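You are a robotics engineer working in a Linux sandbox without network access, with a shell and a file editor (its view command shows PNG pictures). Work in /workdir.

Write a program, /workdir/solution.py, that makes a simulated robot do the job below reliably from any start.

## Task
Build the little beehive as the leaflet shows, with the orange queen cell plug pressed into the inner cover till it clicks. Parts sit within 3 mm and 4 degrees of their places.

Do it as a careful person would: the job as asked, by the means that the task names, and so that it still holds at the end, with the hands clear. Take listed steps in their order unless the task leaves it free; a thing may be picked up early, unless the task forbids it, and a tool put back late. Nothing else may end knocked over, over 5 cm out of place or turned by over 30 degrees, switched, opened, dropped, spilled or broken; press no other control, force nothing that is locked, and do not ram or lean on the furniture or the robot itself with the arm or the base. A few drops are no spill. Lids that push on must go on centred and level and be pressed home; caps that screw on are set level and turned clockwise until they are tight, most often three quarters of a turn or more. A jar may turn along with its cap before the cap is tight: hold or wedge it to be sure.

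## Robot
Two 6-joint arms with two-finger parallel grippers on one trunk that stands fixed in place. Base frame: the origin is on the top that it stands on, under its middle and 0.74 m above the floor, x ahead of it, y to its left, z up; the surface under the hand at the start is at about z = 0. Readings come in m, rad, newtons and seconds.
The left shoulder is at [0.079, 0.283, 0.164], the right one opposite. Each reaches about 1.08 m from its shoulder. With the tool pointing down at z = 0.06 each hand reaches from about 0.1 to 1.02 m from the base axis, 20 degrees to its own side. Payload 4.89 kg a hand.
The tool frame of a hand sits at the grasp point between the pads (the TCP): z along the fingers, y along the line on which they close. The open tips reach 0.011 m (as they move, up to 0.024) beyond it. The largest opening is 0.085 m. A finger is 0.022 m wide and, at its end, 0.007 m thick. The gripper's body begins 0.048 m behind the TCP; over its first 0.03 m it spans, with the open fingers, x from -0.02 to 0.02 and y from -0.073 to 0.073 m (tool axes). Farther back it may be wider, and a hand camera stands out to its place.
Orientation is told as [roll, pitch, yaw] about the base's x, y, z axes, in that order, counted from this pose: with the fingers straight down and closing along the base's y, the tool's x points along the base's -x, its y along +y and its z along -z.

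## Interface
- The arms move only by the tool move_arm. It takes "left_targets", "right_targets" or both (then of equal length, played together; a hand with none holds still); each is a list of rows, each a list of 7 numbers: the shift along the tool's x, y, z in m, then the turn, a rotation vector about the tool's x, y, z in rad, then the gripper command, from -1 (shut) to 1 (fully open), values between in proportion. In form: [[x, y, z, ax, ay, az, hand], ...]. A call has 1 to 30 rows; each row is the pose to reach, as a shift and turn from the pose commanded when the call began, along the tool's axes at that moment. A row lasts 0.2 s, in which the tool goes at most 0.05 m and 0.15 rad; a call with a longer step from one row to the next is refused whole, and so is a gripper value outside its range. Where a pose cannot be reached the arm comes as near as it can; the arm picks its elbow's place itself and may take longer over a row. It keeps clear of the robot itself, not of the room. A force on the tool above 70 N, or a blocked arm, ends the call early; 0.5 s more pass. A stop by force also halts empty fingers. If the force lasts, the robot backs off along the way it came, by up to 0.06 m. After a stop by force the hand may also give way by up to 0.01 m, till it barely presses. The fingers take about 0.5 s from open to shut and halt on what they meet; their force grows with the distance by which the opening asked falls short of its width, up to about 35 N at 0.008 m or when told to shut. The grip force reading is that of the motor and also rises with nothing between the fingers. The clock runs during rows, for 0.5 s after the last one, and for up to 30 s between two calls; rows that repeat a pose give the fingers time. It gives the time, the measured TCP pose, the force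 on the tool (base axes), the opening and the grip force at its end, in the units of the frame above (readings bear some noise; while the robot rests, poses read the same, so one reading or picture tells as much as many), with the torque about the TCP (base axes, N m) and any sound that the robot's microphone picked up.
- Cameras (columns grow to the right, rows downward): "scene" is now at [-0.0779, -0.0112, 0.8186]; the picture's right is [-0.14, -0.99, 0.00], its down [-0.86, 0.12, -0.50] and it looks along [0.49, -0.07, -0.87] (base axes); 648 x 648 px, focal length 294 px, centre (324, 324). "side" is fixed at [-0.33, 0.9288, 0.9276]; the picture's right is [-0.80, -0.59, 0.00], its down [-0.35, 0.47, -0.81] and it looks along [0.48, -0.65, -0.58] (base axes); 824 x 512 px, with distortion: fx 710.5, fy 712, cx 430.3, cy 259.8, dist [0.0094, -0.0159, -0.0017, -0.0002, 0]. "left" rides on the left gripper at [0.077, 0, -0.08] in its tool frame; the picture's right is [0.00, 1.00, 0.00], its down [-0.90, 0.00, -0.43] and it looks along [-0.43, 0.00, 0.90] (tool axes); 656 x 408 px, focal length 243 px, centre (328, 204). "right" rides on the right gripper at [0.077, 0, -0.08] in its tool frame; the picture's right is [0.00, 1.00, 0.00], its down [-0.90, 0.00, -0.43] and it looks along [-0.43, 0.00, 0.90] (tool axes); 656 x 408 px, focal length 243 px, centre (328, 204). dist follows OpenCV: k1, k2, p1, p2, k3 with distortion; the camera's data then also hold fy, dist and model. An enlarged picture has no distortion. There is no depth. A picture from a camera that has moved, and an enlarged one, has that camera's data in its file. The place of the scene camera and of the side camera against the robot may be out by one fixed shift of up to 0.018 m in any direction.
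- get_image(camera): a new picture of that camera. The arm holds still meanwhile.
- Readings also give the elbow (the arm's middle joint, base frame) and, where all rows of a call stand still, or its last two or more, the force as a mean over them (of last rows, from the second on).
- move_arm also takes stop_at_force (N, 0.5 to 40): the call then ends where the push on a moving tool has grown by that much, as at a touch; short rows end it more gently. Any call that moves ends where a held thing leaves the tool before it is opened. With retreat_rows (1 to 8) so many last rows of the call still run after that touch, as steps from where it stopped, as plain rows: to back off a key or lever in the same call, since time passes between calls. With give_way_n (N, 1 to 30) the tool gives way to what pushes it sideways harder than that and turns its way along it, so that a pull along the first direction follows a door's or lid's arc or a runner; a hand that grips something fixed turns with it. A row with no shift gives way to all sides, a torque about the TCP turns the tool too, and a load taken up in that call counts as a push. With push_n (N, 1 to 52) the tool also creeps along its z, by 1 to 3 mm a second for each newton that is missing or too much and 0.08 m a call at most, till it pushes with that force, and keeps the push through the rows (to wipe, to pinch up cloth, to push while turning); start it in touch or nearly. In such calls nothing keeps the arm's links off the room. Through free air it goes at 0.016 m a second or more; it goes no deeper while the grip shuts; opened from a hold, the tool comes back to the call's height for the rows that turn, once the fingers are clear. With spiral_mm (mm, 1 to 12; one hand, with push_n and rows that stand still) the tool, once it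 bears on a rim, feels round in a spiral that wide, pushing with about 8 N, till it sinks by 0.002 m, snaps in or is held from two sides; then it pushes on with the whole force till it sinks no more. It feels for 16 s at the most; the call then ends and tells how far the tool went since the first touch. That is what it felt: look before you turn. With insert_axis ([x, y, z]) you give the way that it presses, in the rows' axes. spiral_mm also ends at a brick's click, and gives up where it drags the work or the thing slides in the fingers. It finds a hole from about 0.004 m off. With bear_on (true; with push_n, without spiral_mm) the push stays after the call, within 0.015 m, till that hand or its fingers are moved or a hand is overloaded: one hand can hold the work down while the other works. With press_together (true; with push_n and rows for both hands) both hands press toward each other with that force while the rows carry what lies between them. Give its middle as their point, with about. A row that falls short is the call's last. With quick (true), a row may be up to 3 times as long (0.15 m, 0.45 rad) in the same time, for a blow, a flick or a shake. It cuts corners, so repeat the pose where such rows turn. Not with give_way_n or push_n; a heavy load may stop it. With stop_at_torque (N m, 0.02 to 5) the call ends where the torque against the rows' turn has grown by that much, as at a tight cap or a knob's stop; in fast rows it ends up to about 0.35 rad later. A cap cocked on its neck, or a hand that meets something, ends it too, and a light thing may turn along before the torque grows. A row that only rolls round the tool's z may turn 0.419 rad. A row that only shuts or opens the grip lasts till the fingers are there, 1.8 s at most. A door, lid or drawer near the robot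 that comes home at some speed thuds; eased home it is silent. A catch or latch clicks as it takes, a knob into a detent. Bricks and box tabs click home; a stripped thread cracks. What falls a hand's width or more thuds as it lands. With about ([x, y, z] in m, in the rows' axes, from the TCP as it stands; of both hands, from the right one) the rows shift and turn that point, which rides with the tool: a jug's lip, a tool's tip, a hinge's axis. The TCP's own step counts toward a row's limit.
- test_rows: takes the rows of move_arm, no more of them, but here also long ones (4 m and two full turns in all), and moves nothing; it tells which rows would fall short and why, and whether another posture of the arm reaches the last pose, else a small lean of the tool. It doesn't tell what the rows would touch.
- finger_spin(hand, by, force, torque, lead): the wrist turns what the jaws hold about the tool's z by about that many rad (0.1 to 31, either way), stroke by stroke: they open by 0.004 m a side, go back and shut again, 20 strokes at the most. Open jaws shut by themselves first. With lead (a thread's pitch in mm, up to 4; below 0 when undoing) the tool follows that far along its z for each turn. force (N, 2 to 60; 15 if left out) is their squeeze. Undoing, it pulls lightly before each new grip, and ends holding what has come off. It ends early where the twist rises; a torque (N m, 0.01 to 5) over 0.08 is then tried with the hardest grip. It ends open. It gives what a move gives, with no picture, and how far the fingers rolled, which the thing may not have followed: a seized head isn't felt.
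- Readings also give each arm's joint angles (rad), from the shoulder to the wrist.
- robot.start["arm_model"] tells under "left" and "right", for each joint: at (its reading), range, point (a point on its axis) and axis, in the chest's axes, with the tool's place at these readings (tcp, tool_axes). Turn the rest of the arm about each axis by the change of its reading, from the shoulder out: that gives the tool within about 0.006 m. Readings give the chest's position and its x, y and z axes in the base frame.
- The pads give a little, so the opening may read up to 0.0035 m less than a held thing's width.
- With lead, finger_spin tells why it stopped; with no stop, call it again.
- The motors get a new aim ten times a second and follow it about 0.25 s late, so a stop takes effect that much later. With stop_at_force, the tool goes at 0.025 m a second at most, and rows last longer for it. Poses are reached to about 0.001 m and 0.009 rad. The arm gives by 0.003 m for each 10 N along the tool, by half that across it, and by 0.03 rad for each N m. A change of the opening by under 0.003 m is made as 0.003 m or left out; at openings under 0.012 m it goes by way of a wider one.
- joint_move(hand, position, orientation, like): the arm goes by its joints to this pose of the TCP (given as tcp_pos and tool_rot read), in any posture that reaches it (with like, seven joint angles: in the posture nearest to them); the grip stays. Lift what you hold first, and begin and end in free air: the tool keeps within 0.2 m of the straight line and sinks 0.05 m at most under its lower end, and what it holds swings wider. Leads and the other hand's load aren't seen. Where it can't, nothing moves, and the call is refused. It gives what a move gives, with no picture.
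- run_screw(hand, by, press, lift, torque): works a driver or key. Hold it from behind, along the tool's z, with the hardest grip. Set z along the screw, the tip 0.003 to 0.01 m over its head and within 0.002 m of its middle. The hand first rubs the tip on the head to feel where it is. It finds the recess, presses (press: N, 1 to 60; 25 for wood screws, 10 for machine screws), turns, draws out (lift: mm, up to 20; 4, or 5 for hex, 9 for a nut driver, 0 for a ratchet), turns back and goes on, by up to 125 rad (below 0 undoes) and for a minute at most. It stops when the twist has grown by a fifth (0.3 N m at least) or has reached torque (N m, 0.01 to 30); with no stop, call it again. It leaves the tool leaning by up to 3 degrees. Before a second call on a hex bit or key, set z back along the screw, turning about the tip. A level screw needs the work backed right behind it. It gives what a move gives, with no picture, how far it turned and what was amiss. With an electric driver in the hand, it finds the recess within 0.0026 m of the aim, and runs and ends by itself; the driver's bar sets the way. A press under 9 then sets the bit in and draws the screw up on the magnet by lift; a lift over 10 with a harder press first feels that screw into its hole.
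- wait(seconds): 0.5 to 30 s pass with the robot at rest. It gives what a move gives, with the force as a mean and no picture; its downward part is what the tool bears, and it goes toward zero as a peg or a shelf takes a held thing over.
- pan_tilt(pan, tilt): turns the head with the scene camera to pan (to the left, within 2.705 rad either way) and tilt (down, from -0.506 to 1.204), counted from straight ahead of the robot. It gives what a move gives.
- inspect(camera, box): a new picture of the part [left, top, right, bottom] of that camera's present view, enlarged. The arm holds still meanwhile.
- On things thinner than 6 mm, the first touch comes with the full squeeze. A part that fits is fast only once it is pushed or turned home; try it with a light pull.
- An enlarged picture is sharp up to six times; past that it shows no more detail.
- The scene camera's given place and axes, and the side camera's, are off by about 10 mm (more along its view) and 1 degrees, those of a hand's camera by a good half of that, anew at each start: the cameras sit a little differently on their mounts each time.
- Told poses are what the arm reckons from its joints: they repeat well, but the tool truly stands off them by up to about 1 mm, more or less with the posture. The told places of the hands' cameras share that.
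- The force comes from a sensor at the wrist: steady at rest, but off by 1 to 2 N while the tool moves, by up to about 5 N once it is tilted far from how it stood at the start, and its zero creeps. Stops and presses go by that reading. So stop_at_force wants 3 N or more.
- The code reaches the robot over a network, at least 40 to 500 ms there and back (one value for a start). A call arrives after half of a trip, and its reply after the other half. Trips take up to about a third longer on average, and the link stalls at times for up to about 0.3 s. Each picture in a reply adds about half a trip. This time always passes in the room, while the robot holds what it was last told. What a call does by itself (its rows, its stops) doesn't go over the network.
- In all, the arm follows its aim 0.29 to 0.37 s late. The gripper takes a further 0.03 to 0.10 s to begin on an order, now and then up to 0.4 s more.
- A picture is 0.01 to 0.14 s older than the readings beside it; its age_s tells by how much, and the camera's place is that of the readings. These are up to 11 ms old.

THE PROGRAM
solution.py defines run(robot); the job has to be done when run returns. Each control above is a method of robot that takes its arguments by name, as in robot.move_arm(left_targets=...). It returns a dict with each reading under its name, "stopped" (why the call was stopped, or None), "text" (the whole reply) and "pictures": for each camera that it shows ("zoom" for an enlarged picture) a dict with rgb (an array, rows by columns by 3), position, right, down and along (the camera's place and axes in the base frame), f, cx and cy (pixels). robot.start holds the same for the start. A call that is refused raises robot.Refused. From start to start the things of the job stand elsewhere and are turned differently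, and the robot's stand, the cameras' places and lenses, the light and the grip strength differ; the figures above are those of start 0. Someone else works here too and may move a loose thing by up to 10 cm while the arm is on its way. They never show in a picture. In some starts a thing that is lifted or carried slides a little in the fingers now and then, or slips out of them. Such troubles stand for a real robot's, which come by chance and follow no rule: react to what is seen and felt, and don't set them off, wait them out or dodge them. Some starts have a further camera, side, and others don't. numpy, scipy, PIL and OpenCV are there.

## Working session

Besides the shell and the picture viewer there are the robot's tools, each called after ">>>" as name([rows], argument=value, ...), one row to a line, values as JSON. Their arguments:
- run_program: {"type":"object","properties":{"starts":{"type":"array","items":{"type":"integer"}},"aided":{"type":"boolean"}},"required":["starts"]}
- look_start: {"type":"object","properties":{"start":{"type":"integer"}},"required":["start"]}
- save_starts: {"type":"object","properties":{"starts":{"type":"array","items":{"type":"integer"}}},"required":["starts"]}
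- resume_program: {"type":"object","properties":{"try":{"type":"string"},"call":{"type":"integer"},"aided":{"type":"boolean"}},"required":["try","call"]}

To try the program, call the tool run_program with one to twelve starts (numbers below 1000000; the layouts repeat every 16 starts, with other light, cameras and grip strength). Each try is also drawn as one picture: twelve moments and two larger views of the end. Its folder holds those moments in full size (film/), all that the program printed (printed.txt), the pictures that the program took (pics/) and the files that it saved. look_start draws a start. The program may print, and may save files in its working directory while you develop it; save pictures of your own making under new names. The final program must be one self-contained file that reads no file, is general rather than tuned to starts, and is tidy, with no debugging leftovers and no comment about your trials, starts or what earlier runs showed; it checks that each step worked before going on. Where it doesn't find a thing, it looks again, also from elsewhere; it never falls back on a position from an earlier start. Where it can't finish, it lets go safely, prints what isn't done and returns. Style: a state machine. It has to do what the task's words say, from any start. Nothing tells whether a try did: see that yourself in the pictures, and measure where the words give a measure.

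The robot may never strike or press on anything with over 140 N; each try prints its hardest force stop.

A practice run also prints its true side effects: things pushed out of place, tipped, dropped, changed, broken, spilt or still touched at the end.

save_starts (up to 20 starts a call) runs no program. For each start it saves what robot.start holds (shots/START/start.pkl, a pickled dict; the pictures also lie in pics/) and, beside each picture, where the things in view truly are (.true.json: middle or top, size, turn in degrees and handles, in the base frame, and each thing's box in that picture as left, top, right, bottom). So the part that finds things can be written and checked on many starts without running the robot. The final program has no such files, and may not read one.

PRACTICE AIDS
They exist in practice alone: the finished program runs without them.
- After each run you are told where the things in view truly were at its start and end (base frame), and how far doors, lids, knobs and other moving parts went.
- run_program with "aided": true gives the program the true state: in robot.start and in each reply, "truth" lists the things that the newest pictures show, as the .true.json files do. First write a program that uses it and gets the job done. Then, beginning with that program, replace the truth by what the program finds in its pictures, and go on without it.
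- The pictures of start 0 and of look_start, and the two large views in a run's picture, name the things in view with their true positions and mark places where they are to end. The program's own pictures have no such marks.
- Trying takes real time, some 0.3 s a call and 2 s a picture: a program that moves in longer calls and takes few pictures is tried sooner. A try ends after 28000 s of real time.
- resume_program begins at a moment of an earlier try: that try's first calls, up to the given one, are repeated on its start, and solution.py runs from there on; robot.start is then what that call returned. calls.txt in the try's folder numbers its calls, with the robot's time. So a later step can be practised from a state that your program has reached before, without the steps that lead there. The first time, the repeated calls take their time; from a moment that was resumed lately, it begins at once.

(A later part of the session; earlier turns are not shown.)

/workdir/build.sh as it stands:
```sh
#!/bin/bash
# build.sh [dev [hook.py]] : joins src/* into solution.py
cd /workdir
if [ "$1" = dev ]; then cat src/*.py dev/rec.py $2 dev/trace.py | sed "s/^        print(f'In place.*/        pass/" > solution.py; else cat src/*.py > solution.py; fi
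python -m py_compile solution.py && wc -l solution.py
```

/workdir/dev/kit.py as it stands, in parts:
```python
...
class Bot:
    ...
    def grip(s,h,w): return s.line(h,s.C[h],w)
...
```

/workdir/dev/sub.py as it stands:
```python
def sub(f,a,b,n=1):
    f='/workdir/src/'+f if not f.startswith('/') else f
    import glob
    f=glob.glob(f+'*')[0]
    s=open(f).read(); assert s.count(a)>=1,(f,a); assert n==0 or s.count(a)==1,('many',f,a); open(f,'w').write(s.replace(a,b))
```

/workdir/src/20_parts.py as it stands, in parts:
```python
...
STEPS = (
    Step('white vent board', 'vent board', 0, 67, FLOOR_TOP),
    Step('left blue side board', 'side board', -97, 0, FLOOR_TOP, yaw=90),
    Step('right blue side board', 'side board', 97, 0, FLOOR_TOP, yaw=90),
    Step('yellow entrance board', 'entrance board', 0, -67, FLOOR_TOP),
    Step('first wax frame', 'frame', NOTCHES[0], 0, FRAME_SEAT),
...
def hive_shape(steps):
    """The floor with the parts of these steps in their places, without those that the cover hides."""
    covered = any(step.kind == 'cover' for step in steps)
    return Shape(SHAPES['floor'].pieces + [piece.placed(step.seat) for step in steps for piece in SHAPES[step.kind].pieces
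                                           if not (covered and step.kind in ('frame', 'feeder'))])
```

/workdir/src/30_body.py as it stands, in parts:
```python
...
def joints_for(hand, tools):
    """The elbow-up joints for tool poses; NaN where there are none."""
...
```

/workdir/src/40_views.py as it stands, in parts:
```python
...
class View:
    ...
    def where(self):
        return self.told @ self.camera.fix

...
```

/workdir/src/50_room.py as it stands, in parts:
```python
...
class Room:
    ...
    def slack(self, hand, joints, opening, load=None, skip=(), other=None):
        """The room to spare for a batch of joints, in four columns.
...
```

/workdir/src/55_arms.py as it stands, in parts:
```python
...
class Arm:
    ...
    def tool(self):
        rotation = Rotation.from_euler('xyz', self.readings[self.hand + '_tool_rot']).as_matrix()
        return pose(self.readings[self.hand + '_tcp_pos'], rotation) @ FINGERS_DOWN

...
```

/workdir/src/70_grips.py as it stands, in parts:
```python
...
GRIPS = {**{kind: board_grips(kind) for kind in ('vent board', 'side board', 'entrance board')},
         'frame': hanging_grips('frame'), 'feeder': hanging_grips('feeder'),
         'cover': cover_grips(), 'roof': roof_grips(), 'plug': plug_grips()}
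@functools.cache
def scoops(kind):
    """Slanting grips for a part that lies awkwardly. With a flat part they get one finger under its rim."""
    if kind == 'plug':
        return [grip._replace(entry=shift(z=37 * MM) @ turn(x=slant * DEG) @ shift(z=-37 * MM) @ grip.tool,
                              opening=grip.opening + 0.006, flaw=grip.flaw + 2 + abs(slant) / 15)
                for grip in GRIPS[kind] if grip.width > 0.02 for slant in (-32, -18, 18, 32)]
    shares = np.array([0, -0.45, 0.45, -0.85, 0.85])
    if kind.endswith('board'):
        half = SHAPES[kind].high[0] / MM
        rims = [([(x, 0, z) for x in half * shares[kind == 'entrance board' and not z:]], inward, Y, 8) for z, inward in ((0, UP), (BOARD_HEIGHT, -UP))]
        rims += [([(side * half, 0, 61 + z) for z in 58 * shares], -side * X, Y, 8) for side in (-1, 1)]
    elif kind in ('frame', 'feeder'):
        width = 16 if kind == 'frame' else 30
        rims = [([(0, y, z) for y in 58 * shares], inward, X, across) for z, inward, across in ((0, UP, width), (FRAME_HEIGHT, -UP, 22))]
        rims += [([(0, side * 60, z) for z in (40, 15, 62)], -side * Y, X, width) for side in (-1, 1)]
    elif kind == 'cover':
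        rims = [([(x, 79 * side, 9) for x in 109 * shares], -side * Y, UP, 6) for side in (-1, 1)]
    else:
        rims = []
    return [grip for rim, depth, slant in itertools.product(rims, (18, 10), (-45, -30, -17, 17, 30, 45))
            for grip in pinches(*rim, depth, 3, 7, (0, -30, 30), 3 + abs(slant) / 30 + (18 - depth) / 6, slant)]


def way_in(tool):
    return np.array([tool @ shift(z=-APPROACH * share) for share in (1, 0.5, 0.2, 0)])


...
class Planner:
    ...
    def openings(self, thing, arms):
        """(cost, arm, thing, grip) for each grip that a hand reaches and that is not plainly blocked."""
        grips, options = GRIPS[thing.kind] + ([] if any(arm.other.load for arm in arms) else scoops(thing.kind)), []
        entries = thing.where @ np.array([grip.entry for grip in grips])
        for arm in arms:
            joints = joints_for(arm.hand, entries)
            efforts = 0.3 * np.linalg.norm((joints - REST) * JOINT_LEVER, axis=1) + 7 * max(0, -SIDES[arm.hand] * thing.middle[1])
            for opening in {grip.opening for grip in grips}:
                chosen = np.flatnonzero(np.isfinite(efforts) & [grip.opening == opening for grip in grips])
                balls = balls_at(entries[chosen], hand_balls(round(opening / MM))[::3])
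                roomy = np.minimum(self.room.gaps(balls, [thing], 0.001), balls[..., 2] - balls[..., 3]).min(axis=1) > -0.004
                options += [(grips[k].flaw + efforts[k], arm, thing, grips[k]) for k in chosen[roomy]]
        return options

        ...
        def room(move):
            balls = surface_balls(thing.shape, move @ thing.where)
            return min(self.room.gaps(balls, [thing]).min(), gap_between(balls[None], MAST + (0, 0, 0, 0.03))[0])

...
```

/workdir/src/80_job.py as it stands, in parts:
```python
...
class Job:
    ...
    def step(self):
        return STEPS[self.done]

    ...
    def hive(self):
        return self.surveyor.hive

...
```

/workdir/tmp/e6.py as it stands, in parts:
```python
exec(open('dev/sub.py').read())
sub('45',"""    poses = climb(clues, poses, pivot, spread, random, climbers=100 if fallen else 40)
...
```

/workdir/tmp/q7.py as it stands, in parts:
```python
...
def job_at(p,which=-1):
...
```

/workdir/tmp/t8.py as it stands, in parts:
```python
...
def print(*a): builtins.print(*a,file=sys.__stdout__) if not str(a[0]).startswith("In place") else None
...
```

```bash
cd /workdir && export OMP_NUM_THREADS=1 && cat src/50_room* src/30_body*
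```

```text
# ---------------------------------------------------------------- free space, and routes through it

LINK_PADDING = (0.0, 0.027, 0.014, 0.012, 0.01, 0.0)
BACK_WALL, RAIL_TOP, OVER_ALL_PARTS = 0.82, 0.48, 0.17


def solid_balls(hand, joints, opening):
    """The balls of each link, grown to what the link really pushes aside."""
    return [balls + (0, 0, 0, padding) for balls, padding in zip(body_balls(hand, joints, opening), LINK_PADDING)]


def whole_arm(hand, joints, opening):
    return np.concatenate(solid_balls(hand, joints, opening), axis=1).reshape(-1, 4)


def surface_balls(shape, where):
    """Balls without a radius that stand for the surface of a shape."""
    corners = np.vstack([piece.corners[::1 + len(piece.corners) // 16] for piece in shape.pieces])
    points = np.vstack([corners, shape.edge_points[:80], shape.face_points[:50]])
    return np.c_[apply(where, points), np.zeros(len(points))]


class Room:
    """The things on the table and the walls round it. While some are not found, all below `level` counts as taken."""

    def __init__(self):
        self.things = []
        self.level = 0.0
        self.side_walls = (-0.5, 0.5)
        self.least_pan = dict.fromkeys(SIDES, JOINT_LOW[0])

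    def all_but(self, *left_out):
        return [thing for thing in self.things if thing not in left_out]

    def gaps(self, balls, skip=(), far=0.045):
        """How far each of some balls stays from the things; wide gaps are told as `far`."""
        flat, things = balls.reshape(-1, 4), self.all_but(*skip)
        gaps = np.full(len(flat), far)
        low = np.flatnonzero(flat[:, 2] - flat[:, 3] < max([thing.corners[:, 2].max() for thing in things], default=0) + far)
        for thing in things:
            near = low[np.linalg.norm(flat[low, :3] - thing.middle, axis=1) - flat[low, 3] < thing.shape.radius + far]
            if len(near):
                gaps[near] = np.minimum(gaps[near], thing.shape.gaps(apply(inverse(thing.where), flat[near, :3]), flat[near, 3], far))
        return gaps.reshape(balls.shape[:-1])

    def _wall_gap(self, balls):
        x, y, z, radius = np.moveaxis(balls, -1, 0)
        sideways = np.minimum(y - self.side_walls[0], self.side_walls[1] - y) + np.interp(x, (0.1, 0.3), (0.08, 0))
        return (np.minimum(BACK_WALL - x, np.maximum(sideways, np.minimum(z - RAIL_TOP, 0.65 - x))) - radius).min(axis=-1)

    def slack(self, hand, joints, opening, load=None, skip=(), other=None):
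        """The room to spare for a batch of joints, in four columns.

        They tell it for the upper arm, for the rest of the arm, for the hand and its load (balls in the
        tool's frame) among the things, and toward the balls of the other arm.
        """
        joints = np.atleast_2d(joints)
        base, upper, fore, wrist, flange, gripper = solid_balls(hand, joints, opening)
        carried = np.zeros((len(joints), 0, 4)) if load is None else balls_at(links(hand, joints)[-1], load)
        moving = np.concatenate([upper, fore, wrist, flange, gripper, carried], axis=1)
        if other is None:
            other = rod(*[(BASE_X, -SIDES[hand] * BASE_Y, z) for z in (0, SHOULDER_Z)], 0.09)
        elbow, palm = upper.shape[1], moving.shape[1] - gripper.shape[1] - carried.shape[1]
        gaps = self.gaps(moving, skip)
        gaps[:, elbow:] = np.minimum(gaps, moving[..., 2] - moving[..., 3] - self.level)[:, elbow:]
        padded = np.concatenate([gripper, carried + (0, 0, 0, 0.015)], axis=1)
        rest = [gaps[:, elbow:palm].min(axis=1) - 0.008, self._wall_gap(moving[:, elbow:]), wrist_reach(joints) - 0.06,
                gap_between(np.concatenate([flange, padded], axis=1), np.concatenate([base, upper], axis=1)) - 0.002,
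                gap_between(padded[:, padded[0, :, 3] != 0.042], fore) - 0.004, gap_between(moving, MAST) - 0.008]
        return np.c_[np.minimum(gaps[:, :elbow].min(axis=1) - 0.002, 0.1 * (joints[:, 0] - self.least_pan[hand])),
                     np.min(rest, axis=0), gaps[:, palm:].min(axis=1), gap_between(moving, other)]

    def route(self, hand, start, goal, opening, margin, random, load=None, skip=(), other=None):
        """Joint vectors that lead to the goal, over the tops of the parts if possible; None if none is found."""
        def spare(joints):
            return self.slack(hand, joints, opening, load, skip, other) - (0, margin - 0.01, margin, min(margin, 0.02))

        ends = np.array([start, goal])
        at_ends = spare(ends)
        if at_ends[1, 3] < min(0.002 - min(margin, 0.02), at_ends[0, 3]):
            return None
        lacking = np.maximum(0, (0.001, 0.001, 0.004, 0.002) - at_ends)

        def free(joints):
            travel = np.abs(joints[:, None] - ends) @ JOINT_LEVER
            allowed = np.maximum(0, lacking - travel[..., None] * (0, 0.02, 0.1, 0.1)).max(axis=1)
            return (spare(joints) + allowed >= 0).all(axis=1)

        def passable(first, second):
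            count = 2 + int(np.abs(second - first) @ JOINT_LEVER / 0.02)
            way = np.linspace(first, second, count + 1)[1:-1]
            return all(free(way[k::3]).all() for k in range(min(3, len(way))))

        tools = links(hand, ends)[-1]
        front = np.vstack([hand_balls(round(opening / MM))] + ([] if load is None else [load]))
        rises = np.maximum(0, OVER_ALL_PARTS - (balls_at(tools, front) @ (0, 0, 1, -1)).min(axis=1))
        raised = joints_for(hand, [shift(z=rise + extra) @ tool for extra in (0, 0.06, 0.15) for tool, rise in zip(tools, rises)])
        nodes = np.vstack([ends, raised[np.isfinite(raised).all(axis=1)]])
        closed = set()
        for count, scatter in ((0, 0), (60, 0.3), (120, 0.7), (200, 0.5)):
            blends = random.random((count, 1))
            extra = start + blends * (goal - start) + random.normal(size=(count, 6)) * scatter * (1, 1, 1, 1, 0.6, 1)
            extra = np.clip(extra, JOINT_LOW + 0.1, JOINT_HIGH - 0.1)
            nodes = np.vstack([nodes, extra[free(extra)]]) if count else nodes
            costs = np.linalg.norm((nodes[:, None] - nodes) * JOINT_LEVER, axis=2) + 0.05
            places = links(hand, nodes)[-1][:, :3, 3]
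            for end, rise in enumerate(rises):
                sideways = np.linalg.norm(places[:, :2] - places[end, :2], axis=1)
                costs[end] = costs[:, end] = costs[end] + min(rise / 0.03, 1) * np.minimum(10 * sideways, 0.6)
            verdicts = dict.fromkeys(closed, False)
            for _ in range(70):
                for first, second in closed:
                    costs[first, second] = costs[second, first] = np.inf
                before = dijkstra(costs, indices=1, return_predecessors=True)[1]
                if before[0] < 0:
                    break
                path = [0]
                while path[-1] != 1:
                    path.append(before[path[-1]])
                for leg in itertools.pairwise(path):
                    if leg not in verdicts:
                        verdicts[leg] = passable(*nodes[list(leg)])
                    if not verdicts[leg]:
                        closed.add(leg)
                        break
                else:
                    return nodes[path[1:]]
        return None

    def unhidden(self, eye, points):
        """Which points no thing hides from the eye."""
        seen = np.ones(len(points), bool)
        for thing in self.things:
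            back = inverse(thing.where)
            seen &= ~thing.shape.hides(apply(back, eye), apply(back, points), -1.5 * MM)
        return seen


# ---------------------------------------------------------------- the robot's body
# Joint vectors leave out the arm's dummy third joint. Functions take whole batches of them.

SIDES = {'left': 1, 'right': -1}
OTHER = {'left': 'right', 'right': 'left'}
BASE_X, BASE_Y, SHOULDER_Z = 0.06, 0.42, 0.164
UPPER_ARM, FOREARM, WRIST_ASIDE, WRIST_AHEAD, TOOL_LENGTH = 0.425, 0.392, 0.134, 0.1, 0.242
JOINT_LOW = np.array([-2.2, -1.55, 0.3, -1.05, 0.35, -2.93])
JOINT_HIGH = np.array([1.5, 1.85, 2.78, 4.65, 2.79, 2.93])
JOINT_LEVER = np.array([0.6, 0.6, 0.45, 0.3, 0.3, 0.12])
WIDEST, PAD_LENGTH = 0.085, 0.0375
FINGERS_DOWN = pose(rotation=np.diag([-1.0, 1.0, -1.0]))
CAMERA = pose((0.077, 0, -0.08), np.array([[0, -0.9026, -0.4304], [1, 0, 0], [0, -0.4304, 0.9026]]))


def links(hand, joints):
    """The poses of an arm's six links; the last is the tool's."""
    side, q = SIDES[hand], np.atleast_2d(joints).T
    shoulder = shift(BASE_X, side * BASE_Y, SHOULDER_Z) @ turns(2, -side * q[0])
    upper = shoulder @ turns(1, q[1])
    fore = upper @ shift(z=UPPER_ARM) @ turns(1, q[2])
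    wrist = fore @ shift(z=FOREARM) @ turns(1, -q[3])
    flange = wrist @ shift(WRIST_AHEAD, -side * WRIST_ASIDE) @ turns(0, side * (q[4] - math.pi / 2))
    return shoulder, upper, fore, wrist, flange, flange @ turns(2, side * q[5]) @ shift(z=-TOOL_LENGTH) @ FINGERS_DOWN


def joints_for(hand, tools):
    """The elbow-up joints for tool poses; NaN where there are none."""
    side, tools = SIDES[hand], np.reshape(tools, (-1, 4, 4))
    x, y, z = (tools[:, :3, 3] - TOOL_LENGTH * tools[:, :3, 2] - (BASE_X, side * BASE_Y, SHOULDER_Z)).T
    with np.errstate(invalid='ignore'):
        ahead = np.sqrt(x * x + y * y - WRIST_ASIDE ** 2)
        pan = np.arctan2(y, x) + side * np.arctan2(WRIST_ASIDE, ahead)
        rest = turns(2, -pan) @ tools @ FINGERS_DOWN
        pitch = np.arctan2(rest[:, 0, 2], rest[:, 2, 2])
        roll, spin = -np.arcsin(rest[:, 1, 2]), np.arctan2(rest[:, 1, 0], rest[:, 1, 1])
        ahead, z = ahead - WRIST_AHEAD * np.cos(pitch), z + WRIST_AHEAD * np.sin(pitch)
        elbow = np.arccos((ahead ** 2 + z ** 2 - UPPER_ARM ** 2 - FOREARM ** 2) / (2 * UPPER_ARM * FOREARM))
        lift = np.arctan2(ahead, z) - np.arctan2(FOREARM * np.sin(elbow), UPPER_ARM + FOREARM * np.cos(elbow))
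        joints = np.c_[-side * pan, lift, elbow, lift + elbow - pitch, math.pi / 2 + side * roll, side * spin]
        joints[~((joints >= JOINT_LOW) & (joints <= JOINT_HIGH)).all(axis=1)] = np.nan
    return joints


def wrist_reach(joints):
    """How far the wrist is ahead of the shoulder's upright axis, near which the arm would swing wildly."""
    _, lift, elbow, wrist = joints.T[:4]
    return UPPER_ARM * np.sin(lift) + FOREARM * np.sin(lift + elbow) + WRIST_AHEAD * np.cos(lift + elbow - wrist)


def tip_of(opening):
    """How far the fingertips reach beyond the TCP."""
    return math.sqrt(0.0575 ** 2 - (opening / 2 - 0.0055) ** 2) - 0.033


def rod(start, end, radius, spacing=0.8):
    """Balls (x, y, z, radius) in a row."""
    count = math.ceil(np.linalg.norm(np.subtract(end, start)) / (spacing * radius)) + 1
    return np.c_[np.linspace(start, end, count), np.full(count, radius)]


MAST = np.vstack([rod((0, 0, 0), (0, 0, 0.06), 0.055), rod((-0.08, 0, 0.09), (0.045, 0, 0.09), 0.034),
                  rod((-0.005, 0, 0.11), (-0.165, 0, 0.82), 0.024)])


@functools.cache
def arm_balls(hand):
    """Balls that wrap each link but the tool, in that link's frame."""
    y = -SIDES[hand]
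    return (np.vstack([rod((0, 0, -0.13), (0, 0, 0.02), 0.068), rod((0, 0.04 * y, 0), (0, 0.16 * y, 0), 0.064, 0.4)]),
            rod((0, 0.138 * y, 0), (0, 0.138 * y, 0.42), 0.058),
            np.vstack([rod((0, 0.01 * y, 0), (0, 0.15 * y, 0), 0.068), rod((0, 0.007 * y, 0.06), (0, 0.007 * y, 0.36), 0.048)]),
            np.vstack([rod((0, -0.015 * y, 0), (0, 0.1 * y, 0), 0.048), rod((-0.015, 0.134 * y, 0), (0.07, 0.134 * y, 0), 0.048)]),
            rod((0, 0, 0.02), (0, 0, -0.09), 0.048))


@functools.cache
def hand_balls(opening_mm):
    """Balls that wrap the gripper and its camera, in the tool's frame."""
    half, tip = opening_mm * MM / 2, tip_of(opening_mm * MM)
    knuckle, joint = (0.056 + 0.15 * half, -0.064 - 0.5 * half), (half + 0.0255, tip - 0.051)
    balls = [rod((0, 0, -0.13), (0, 0, -0.1), 0.042), rod((-0.043, 0, -0.112), (-0.043, 0, -0.096), 0.019),
             rod((0.045, 0, -0.114), (0.081, 0, -0.098), 0.02)]
    for y in (-1, 1):
        balls.append(rod((0, y * (half + 0.007), tip - 0.012), (0, y * (half + 0.007), tip - 0.028), 0.0066, 1.3))
        balls.append(rod((-0.007, y * 0.009, -0.059), (0.007, y * 0.009, -0.059), 0.011, 1.5))
        for x in np.linspace(-0.0075, 0.0075, 3):
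            balls.append(rod((x, y * (half + 0.0037), tip - 0.0032), (x, y * (half + 0.0037), tip - 0.034), 0.0037, 1.8))
        for x in (-0.007, 0.007):
            balls.append(rod((x, y * (half + 0.009), tip - 0.037), (x, y * joint[0], joint[1]), 0.007, 1.5))
            balls.append(rod((x, y * joint[0], joint[1] - 0.01), (x, y * knuckle[0], knuckle[1]), 0.009, 1.6))
        for x in (-0.012, 0.012):
            balls.append(rod((x, y * (half + 0.0075), tip - 0.046), (x, y * 0.0132, -0.065), 0.008, 1.8))
    return np.vstack(balls)


def balls_at(frames, balls):
    """Balls carried by a batch of poses, as an array of batch x ball x (x, y, z, radius)."""
    placed = np.empty((len(frames), len(balls), 4))
    placed[..., :3] = balls[:, :3] @ frames[:, :3, :3].transpose(0, 2, 1) + frames[:, None, :3, 3]
    placed[..., 3] = balls[:, 3]
    return placed


def body_balls(hand, joints, opening):
    """One array of balls for each link of an arm."""
    return [balls_at(frames, balls) for frames, balls
            in zip(links(hand, joints), arm_balls(hand) + (hand_balls(round(opening / MM)),))]


def gap_between(first, second, far=0.06):
    """The least gap between two sets of balls, for each member of a batch; wide gaps are told as `far`."""
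    def near(balls, others):
        others = others.reshape(-1, 4)
        low, high = (others[:, :3] - others[:, 3:]).min(axis=0, initial=9), (others[:, :3] + others[:, 3:]).max(axis=0, initial=-9)
        beyond = np.maximum(low - balls[..., :3], balls[..., :3] - high).max(axis=-1) - balls[..., 3]
        return balls[..., np.atleast_2d(beyond < far).any(axis=0), :]

    second = near(second, first)
    first = near(first, second)
    squares = ((first[..., :3] ** 2).sum(axis=-1)[..., None] + (second[..., :3] ** 2).sum(axis=-1)[..., None, :]
               - 2 * first[..., :3] @ np.swapaxes(second[..., :3], -1, -2))
    return (np.sqrt(np.maximum(squares, 0)) - first[..., 3, None] - second[..., None, :, 3]).min(axis=(-1, -2), initial=far)


def meets_balls(eye, rays, reach, balls):
    """Which rays from the eye meet a ball before they have gone so far."""
    offsets = balls[:, :3] - eye
    along = np.float32(rays) @ np.float32(offsets.T)
    grazing = np.sqrt(np.float32(np.maximum(0, (offsets ** 2).sum(axis=1) - balls[:, 3] ** 2)))
    return ((along > grazing) & (along < np.reshape(reach, (-1, 1)))).any(axis=1)
```

```bash
cd /workdir && export OMP_NUM_THREADS=1 && cat > tmp/q41.py <<'EOF'
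exec(open('/workdir/tmp/q7.py').read().split("if __name__=='__main__':\n  for p in")[0])
p=sys.argv[1]; done=int(sys.argv[2])
job=job_at(p,0)
for k in range(done):
    t=[t for t in job.room.things if t.kind==STEPS[k].kind]
    t=t[int(sys.argv[3]) if len(t)>1 and len(sys.argv)>3 else 0]
    job.room.things.remove(t)
job.done=done; job.hive.shape=hive_shape(STEPS[:done])
print(job.room.side_walls)
for t in [t for t in job.room.things if t.kind==job.step.kind]:
    arm=job.arms['left']
    print(t.middle)
    for g in GRIPS[t.kind][:126:2][:40]:
        tools=way_in(t.where@g.entry); J=joints_for('left',tools)
        s=job.room.slack('left',J,g.opening,None,(),None).min(axis=0) if np.isfinite(J).all() else None
        print(np.round(g.tool[:3,3],3),np.round(g.tool[:3,2],2),s if s is None else np.round(s,4),np.round(J[-1],2))
    break
EOF
python tmp/q41.py 037_start177 1; grep -n "def cheapest" -A22 src/*
```

```text
(-0.5, np.float64(0.8522071844569101))
[0.23 0.5  0.07]
[0.   0.   0.11] [ 0.  0. -1.] None [nan nan nan nan nan nan]
[0.02 0.   0.11] [ 0.  0. -1.] None [nan nan nan nan nan nan]
[0.04 0.   0.11] [ 0.  0. -1.] None [-1.17 -1.18  2.66  1.49  1.55 -2.92]
[-0.02  0.    0.11] [ 0.  0. -1.] [-0.01 -0.02  0.01  0.06] [-1.25 -0.94  2.65  1.71  1.55  0.13]
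[-0.04  0.    0.11] [ 0.  0. -1.] [-0.01 -0.01  0.01  0.06] [-1.27 -0.85  2.64  1.79  1.55  0.12]
[-0.    0.    0.11] [ 0.26  0.   -0.97] None [nan nan nan nan nan nan]
[0.02 0.   0.11] [ 0.26  0.   -0.97] None [nan nan nan nan nan nan]
[0.04 0.   0.11] [ 0.26  0.   -0.97] None [nan nan nan nan nan nan]
[-0.02  0.    0.11] [ 0.26  0.   -0.97] [-0.02  0.01  0.01  0.06] [-1.3  -0.68  2.55  1.61  1.53  0.08]
[-0.04  0.    0.11] [ 0.26  0.   -0.97] [-0.02  0.02  0.01  0.06] [-1.3  -0.61  2.53  1.66  1.53  0.08]
[0.   0.   0.11] [-0.26  0.   -0.97] [ 0.01 -0.1   0.01  0.06] [-1.1  -1.26  2.74  1.74  1.63 -2.86]
[0.02 0.   0.11] [-0.26  0.   -0.97] [ 0.02 -0.11  0.01  0.06] [-1.02 -1.31  2.74  1.68  1.65 -2.78]
[0.04 0.   0.11] [-0.26  0.   -0.97] [ 0.03 -0.08  0.01  0.06] [-0.9  -1.32  2.74  1.65  1.68 -2.67]
[-0.02  0.    0.11] [-0.26  0.   -0.97] [ 0.   -0.08  0.01  0.06] [-1.16 -1.19  2.75  1.82  1.61  0.23]
[-0.04  0.    0.11] [-0.26  0.   -0.97] [-0.01 -0.07  0.01  0.06] [-1.2  -1.1   2.74  1.9   1.6   0.19]
[-0.01  0.    0.11] [ 0.5   0.   -0.87] None [nan nan nan nan nan nan]
[0.01 0.   0.11] [ 0.5   0.   -0.87] None [nan nan nan nan nan nan]
[0.04 0.   0.11] [ 0.5   0.   -0.87] None [nan nan nan nan nan nan]
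[-0.03  0.    0.11] [ 0.5   0.   -0.87] [-0.02  0.04  0.    0.06] [-1.32 -0.43  2.45  1.5   1.52  0.05]
[-0.04  0.    0.11] [ 0.5   0.   -0.87] [-0.02  0.04  0.    0.06] [-1.32 -0.37  2.42  1.53  1.52  0.05]
[0.01 0.   0.11] [-0.5   0.   -0.87] None [nan nan nan nan nan nan]
[0.03 0.   0.11] [-0.5   0.   -0.87] None [nan nan nan nan nan nan]
[0.04 0.   0.11] [-0.5   0.   -0.87] None [nan nan nan nan nan nan]
[-0.01  0.    0.11] [-0.5   0.   -0.87] None [nan nan nan nan nan nan]
[-0.04  0.    0.11] [-0.5   0.   -0.87] None [nan nan nan nan nan nan]
[-0.01  0.    0.11] [ 0.71  0.   -0.71] None [nan nan nan nan nan nan]
[0.01 0.   0.11] [ 0.71  0.   -0.71] None [nan nan nan nan nan nan]
[0.03 0.   0.11] [ 0.71  0.   -0.71] None [nan nan nan nan nan nan]
[-0.03  0.    0.11] [ 0.71  0.   -0.71] [-0.02  0.04 -0.    0.06] [-1.33 -0.19  2.36  1.39  1.51  0.03]
[-0.05  0.    0.11] [ 0.71  0.   -0.71] [-0.02  0.03  0.    0.06] [-1.33 -0.14  2.32  1.4   1.52  0.03]
[0.01 0.   0.11] [-0.71  0.   -0.71] None [nan nan nan nan nan nan]
[0.03 0.   0.11] [-0.71  0.   -0.71] None [nan nan nan nan nan nan]
[0.05 0.   0.11] [-0.71  0.   -0.71] None [nan nan nan nan nan nan]
[-0.01  0.    0.11] [-0.71  0.   -0.71] None [nan nan nan nan nan nan]
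[-0.03  0.    0.11] [-0.71  0.   -0.71] None [nan nan nan nan nan nan]
[-0.01  0.    0.11] [ 0.87  0.   -0.5 ] None [nan nan nan nan nan nan]
[0.01 0.   0.11] [ 0.87  0.   -0.5 ] None [nan nan nan nan nan nan]
[0.03 0.   0.11] [ 0.87  0.   -0.5 ] None [nan nan nan nan nan nan]
[-0.03  0.    0.11] [ 0.87  0.   -0.5 ] [-0.02 -0.01 -0.01  0.06] [-1.33  0.03  2.29  1.27  1.51  0.01]
[-0.05  0.    0.11] [ 0.87  0.   -0.5 ] [-0.02 -0.03  0.    0.06] [-1.33  0.07  2.24  1.27  1.51  0.01]
src/55_arms.py:146:def cheapest(options, surcharge, patience=40):
src/55_arms.py-147-    """Of (cost, ...) tuples, the one that is cheapest with its surcharge, which is only worked out where it may matter."""
src/55_arms.py-148-    best, misses = (math.inf,), 0
src/55_arms.py-149-    for cost, *rest in sorted(options, key=lambda option: option[0]):
src/55_arms.py-150-        if cost >= best[0] or misses > patience * max(1, best[0] - cost):
src/55_arms.py-151-            break
src/55_arms.py-152-        cost += surcharge(*rest)
src/55_arms.py-153-        best, misses = ((cost, *rest), 0) if cost < best[0] else (best, misses + 1)
src/55_arms.py-154-    return best if len(best) > 1 else None
```

```bash
cd /workdir && export OMP_NUM_THREADS=1 && cp -r src backup/src_039a && python - <<'EOF'
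exec(open('dev/sub.py').read())
sub('70', '''def scoops(kind):
    """Slanting grips for a part that lies awkwardly. With a flat part they get one finger under its rim."""''',
'''def scoops(kind, flaw):
    """Slanting grips for a part that lies awkwardly. With a flat part they get one finger under its rim."""''')
sub('70', "flaw=grip.flaw + 2 + abs(slant) / 15)", "flaw=grip.flaw + flaw + abs(slant) / 15)")
sub('70', "(0, -30, 30), 3 + abs(slant) / 30 + (18 - depth) / 6, slant)]", "(0, -30, 30), flaw + 1 + abs(slant) / 30 + (18 - depth) / 6, slant)]")
sub('70', '''        """(cost, arm, thing, grip) for each grip that a hand reaches and that is not plainly blocked."""
        grips, options = GRIPS[thing.kind] + ([] if any(arm.other.load for arm in arms) else scoops(thing.kind)), []
''', '''        """(cost, arm, thing, grip) for each grip that a hand reaches and that is not plainly blocked.

        A scoop is the last resort for an upright part, since tilting the part would shove its rack.
        """
        grips, options = GRIPS[thing.kind], []
        if not any(arm.other.load for arm in arms):
            grips = grips + scoops(thing.kind, 14 if thing.where[2, 2] > 0.95 else 2)
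''')
EOF
./build.sh dev >/dev/null; python tmp/q40.py 037_start177 1 | cut -c1-150; python tmp/q40.py 037_start177 2 1| cut -c1-150; python tmp/q40.py 037_start177 3 1| cut -c1-150; grep -n "least_pan" src/*; grep -n "RACKS" src/*
```

```text
[('floor', [0.418, 0.192, 0.068]), ('roof', [0.566, -0.123, 0.034]), ('feeder', [0.394, -0.225, 0.051]), ('side board', [0.234, 0.495, 0.068]), ('side
side board [0.23 0.5  0.07] 553 burden 0.0
  5.3 c4.5 pk0.7 on0.1 right flaw0.7 slant0 [0.01 0.   0.11] [-0.5   0.   -0.87] 0.028
  5.4 c4.9 pk0.3 on0.3 right flaw1.1 slant0 [0.03 0.   0.11] [-0.5   0.   -0.87] 0.028
  6.4 c6.1 pk0.2 on0.1 right flaw2.3 slant0 [0.01 0.   0.13] [-0.57  0.   -0.82] 0.016
  7.3 c6.5 pk0.7 on0.1 right flaw2.7 slant0 [-0.01  0.    0.13] [-0.57  0.   -0.82] 0.016
  15.9 c15.8 pk0.0 on0.1 left flaw15.6 slant17 [0.   0.   0.13] [ 0.  0. -1.] 0.024
  15.9 c15.8 pk0.0 on0.1 left flaw15.6 slant17 [0.   0.   0.13] [ 0.  0. -1.] 0.024
  16.5 c16.4 pk0.0 on0.1 left flaw16.2 slant17 [-0.03  0.    0.13] [ 0.  0. -1.] 0.024
  16.5 c16.4 pk0.0 on0.1 left flaw16.2 slant17 [-0.03  0.    0.13] [ 0.  0. -1.] 0.024
  16.6 c16.5 pk0.1 on0.0 left flaw16.2 slant17 [-0.01  0.    0.13] [ 0.5   0.   -0.87] 0.024
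  16.6 c16.4 pk0.1 on0.0 left flaw16.2 slant17 [0.01 0.   0.13] [-0.5   0.   -0.87] 0.024
  16.7 c16.4 pk0.2 on0.1 left flaw16.2 slant17 [0.03 0.   0.13] [ 0.  0. -1.] 0.024
  16.7 c16.4 pk0.2 on0.1 left flaw16.2 slant17 [0.03 0.   0.13] [ 0.  0. -1.] 0.024
  16.7 c16.4 pk0.1 on0.1 left flaw16.2 slant17 [0.01 0.   0.13] [-0.5   0.   -0.87] 0.024
  16.7 c16.5 pk0.1 on0.1 left flaw16.2 slant17 [-0.01  0.    0.13] [ 0.5   0.   -0.87] 0.024
plan (np.float64(5.3), 'right', np.float64(0.6666666666666666))
side board [0.28 0.49 0.07] 408 burden 0.0
  0.8 c0.7 pk0.0 on0.1 left flaw0.4 slant0 [-0.02  0.    0.11] [ 0.  0. -1.] 0.028
  0.8 c0.7 pk0.0 on0.1 left flaw0.4 slant0 [-0.02  0.    0.11] [ 0.  0. -1.] 0.028
  0.9 c0.6 pk0.3 on0.1 left flaw0.3 slant0 [-0.    0.    0.11] [ 0.26  0.   -0.97] 0.028
  1.1 c1.0 pk0.1 on0.1 left flaw0.8 slant0 [0.02 0.   0.11] [ 0.26  0.   -0.97] 0.028
  1.2 c0.6 pk0.4 on0.1 left flaw0.3 slant0 [-0.    0.    0.11] [ 0.26  0.   -0.97] 0.028
  1.3 c1.0 pk0.1 on0.1 left flaw0.8 slant0 [0.02 0.   0.11] [ 0.26  0.   -0.97] 0.028
  1.4 c1.1 pk0.0 on0.3 left flaw0.9 slant0 [-0.04  0.    0.11] [ 0.  0. -1.] 0.028
  1.4 c1.2 pk0.0 on0.3 left flaw0.9 slant0 [-0.04  0.    0.11] [ 0.  0. -1.] 0.028
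  1.6 c1.0 pk0.5 on0.1 left flaw0.8 slant0 [-0.02  0.    0.11] [ 0.26  0.   -0.97] 0.028
  1.9 c1.5 pk0.0 on0.4 left flaw1.2 slant0 [0.04 0.   0.11] [ 0.26  0.   -0.97] 0.028
  1.9 c1.5 pk0.0 on0.5 left flaw1.2 slant0 [0.04 0.   0.11] [ 0.26  0.   -0.97] 0.028
  2.0 c1.0 pk0.9 on0.1 left flaw0.8 slant0 [-0.02  0.    0.11] [ 0.26  0.   -0.97] 0.028
  2.2 c1.4 pk0.8 on0.0 left flaw1.1 slant0 [0.01 0.   0.11] [ 0.5   0.   -0.87] 0.028
  2.3 c2.2 pk0.0 on0.1 left flaw1.9 slant0 [-0.02  0.    0.13] [ 0.  0. -1.] 0.016
plan (np.float64(0.8), 'left', np.float64(0.4444444444444444))
[('floor', [0.418, 0.192, 0.068]), ('roof', [0.566, -0.123, 0.034]), ('feeder', [0.394, -0.225, 0.051]), ('side board', [0.234, 0.495, 0.068]), ('entr
side board [0.23 0.5  0.07] 645 burden 0.0
  5.2 c4.5 pk0.7 on0.1 right flaw0.7 slant0 [0.01 0.   0.11] [-0.5   0.   -0.87] 0.028
  5.4 c4.9 pk0.2 on0.3 right flaw1.1 slant0 [0.03 0.   0.11] [-0.5   0.   -0.87] 0.028
  6.4 c6.1 pk0.2 on0.1 right flaw2.3 slant0 [0.01 0.   0.13] [-0.57  0.   -0.82] 0.016
  7.3 c6.5 pk0.7 on0.1 right flaw2.7 slant0 [-0.01  0.    0.13] [-0.57  0.   -0.82] 0.016
  15.9 c15.8 pk0.0 on0.1 left flaw15.6 slant17 [0.   0.   0.13] [ 0.  0. -1.] 0.024
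  15.9 c15.8 pk0.0 on0.1 left flaw15.6 slant17 [0.   0.   0.13] [ 0.  0. -1.] 0.024
  16.3 c16.2 pk0.0 on0.1 left flaw16.0 slant30 [0.   0.   0.13] [ 0.  0. -1.] 0.031
  16.3 c16.2 pk0.0 on0.1 left flaw16.0 slant30 [0.   0.   0.13] [ 0.  0. -1.] 0.031
  16.5 c16.4 pk0.0 on0.1 left flaw16.2 slant17 [-0.03  0.    0.13] [ 0.  0. -1.] 0.024
  16.5 c16.4 pk0.0 on0.1 left flaw16.2 slant17 [-0.03  0.    0.13] [ 0.  0. -1.] 0.024
  16.6 c16.5 pk0.1 on0.0 left flaw16.2 slant17 [-0.01  0.    0.13] [ 0.5   0.   -0.87] 0.024
  16.6 c16.4 pk0.1 on0.0 left flaw16.2 slant17 [0.01 0.   0.13] [-0.5   0.   -0.87] 0.024
  16.7 c16.4 pk0.2 on0.1 left flaw16.2 slant17 [0.03 0.   0.13] [ 0.  0. -1.] 0.024
  16.7 c16.4 pk0.2 on0.1 left flaw16.2 slant17 [0.03 0.   0.13] [ 0.  0. -1.] 0.024
plan (np.float64(5.2), 'right', np.float64(0.6666666666666666))
[('floor', [0.418, 0.192, 0.068]), ('roof', [0.566, -0.123, 0.034]), ('feeder', [0.394, -0.225, 0.051]), ('entrance board', [0.32, 0.479, 0.069]), ('c
entrance board [0.32 0.48 0.07] 853 burden 0.0
  0.3 c0.2 pk0.0 on0.1 left flaw0.0 slant0 [0.   0.   0.11] [ 0.  0. -1.] 0.028
  0.3 c0.2 pk0.0 on0.1 left flaw0.0 slant0 [0.   0.   0.11] [ 0.  0. -1.] 0.028
  0.7 c0.5 pk0.0 on0.1 left flaw0.3 slant0 [0.   0.   0.11] [-0.26  0.   -0.97] 0.028
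  0.7 c0.6 pk0.0 on0.1 left flaw0.3 slant0 [-0.    0.    0.11] [ 0.26  0.   -0.97] 0.028
  0.7 c0.6 pk0.0 on0.1 left flaw0.3 slant0 [0.   0.   0.11] [-0.26  0.   -0.97] 0.028
  0.7 c0.6 pk0.0 on0.1 left flaw0.3 slant0 [-0.    0.    0.11] [ 0.26  0.   -0.97] 0.028
  0.8 c0.7 pk0.0 on0.1 left flaw0.4 slant0 [0.02 0.   0.11] [ 0.  0. -1.] 0.028
  0.8 c0.7 pk0.0 on0.1 left flaw0.4 slant0 [-0.02  0.    0.11] [ 0.  0. -1.] 0.028
  0.8 c0.7 pk0.0 on0.1 left flaw0.4 slant0 [0.02 0.   0.11] [ 0.  0. -1.] 0.028
  0.8 c0.7 pk0.0 on0.1 left flaw0.4 slant0 [-0.02  0.    0.11] [ 0.  0. -1.] 0.028
  1.0 c0.9 pk0.0 on0.1 left flaw0.7 slant0 [-0.01  0.    0.11] [ 0.5   0.   -0.87] 0.028
  1.1 c1.0 pk0.0 on0.1 left flaw0.8 slant0 [0.02 0.   0.11] [-0.26  0.   -0.97] 0.028
  1.1 c1.0 pk0.0 on0.1 left flaw0.8 slant0 [0.02 0.   0.11] [-0.26  0.   -0.97] 0.028
  1.1 c1.0 pk0.0 on0.1 left flaw0.8 slant0 [0.02 0.   0.11] [ 0.26  0.   -0.97] 0.028
plan (np.float64(0.3), 'left', np.float64(0.0))
src/50_room.py:32:        self.least_pan = dict.fromkeys(SIDES, JOINT_LOW[0])
src/50_room.py:72:        return np.c_[np.minimum(gaps[:, :elbow].min(axis=1) - 0.002, 0.1 * (joints[:, 0] - self.least_pan[hand])),
src/65_survey.py:64:        self.room.least_pan = {hand: min(arm.joints[0], REST[0]) - 0.005 for hand, arm in self.arms.items()}
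src/65_survey.py:129:        self.room.level, self.room.least_pan = 0.0, dict.fromkeys(SIDES, JOINT_LOW[0])
src/20_parts.py:99:RACKS = {'board rack': ('vent board', 'side board', 'side board', 'entrance board'), 'frame rack': ('frame',) * 3}
src/45_search.py:193:    slots = [other.where @ shift(*side * SLOT_PITCH[rack]) for rack, kinds in RACKS.items() if kind in kinds
src/65_survey.py:155:        return [thing for thing in self.room.all_but(self.hive, *loads) if thing.kind not in (*RACKS, 'cell block', 'leaflet')]
src/65_survey.py:205:        for rack, kinds in RACKS.items():
src/70_grips.py:184:        racks = [other for other in self.room.things if other.kind in RACKS]
```

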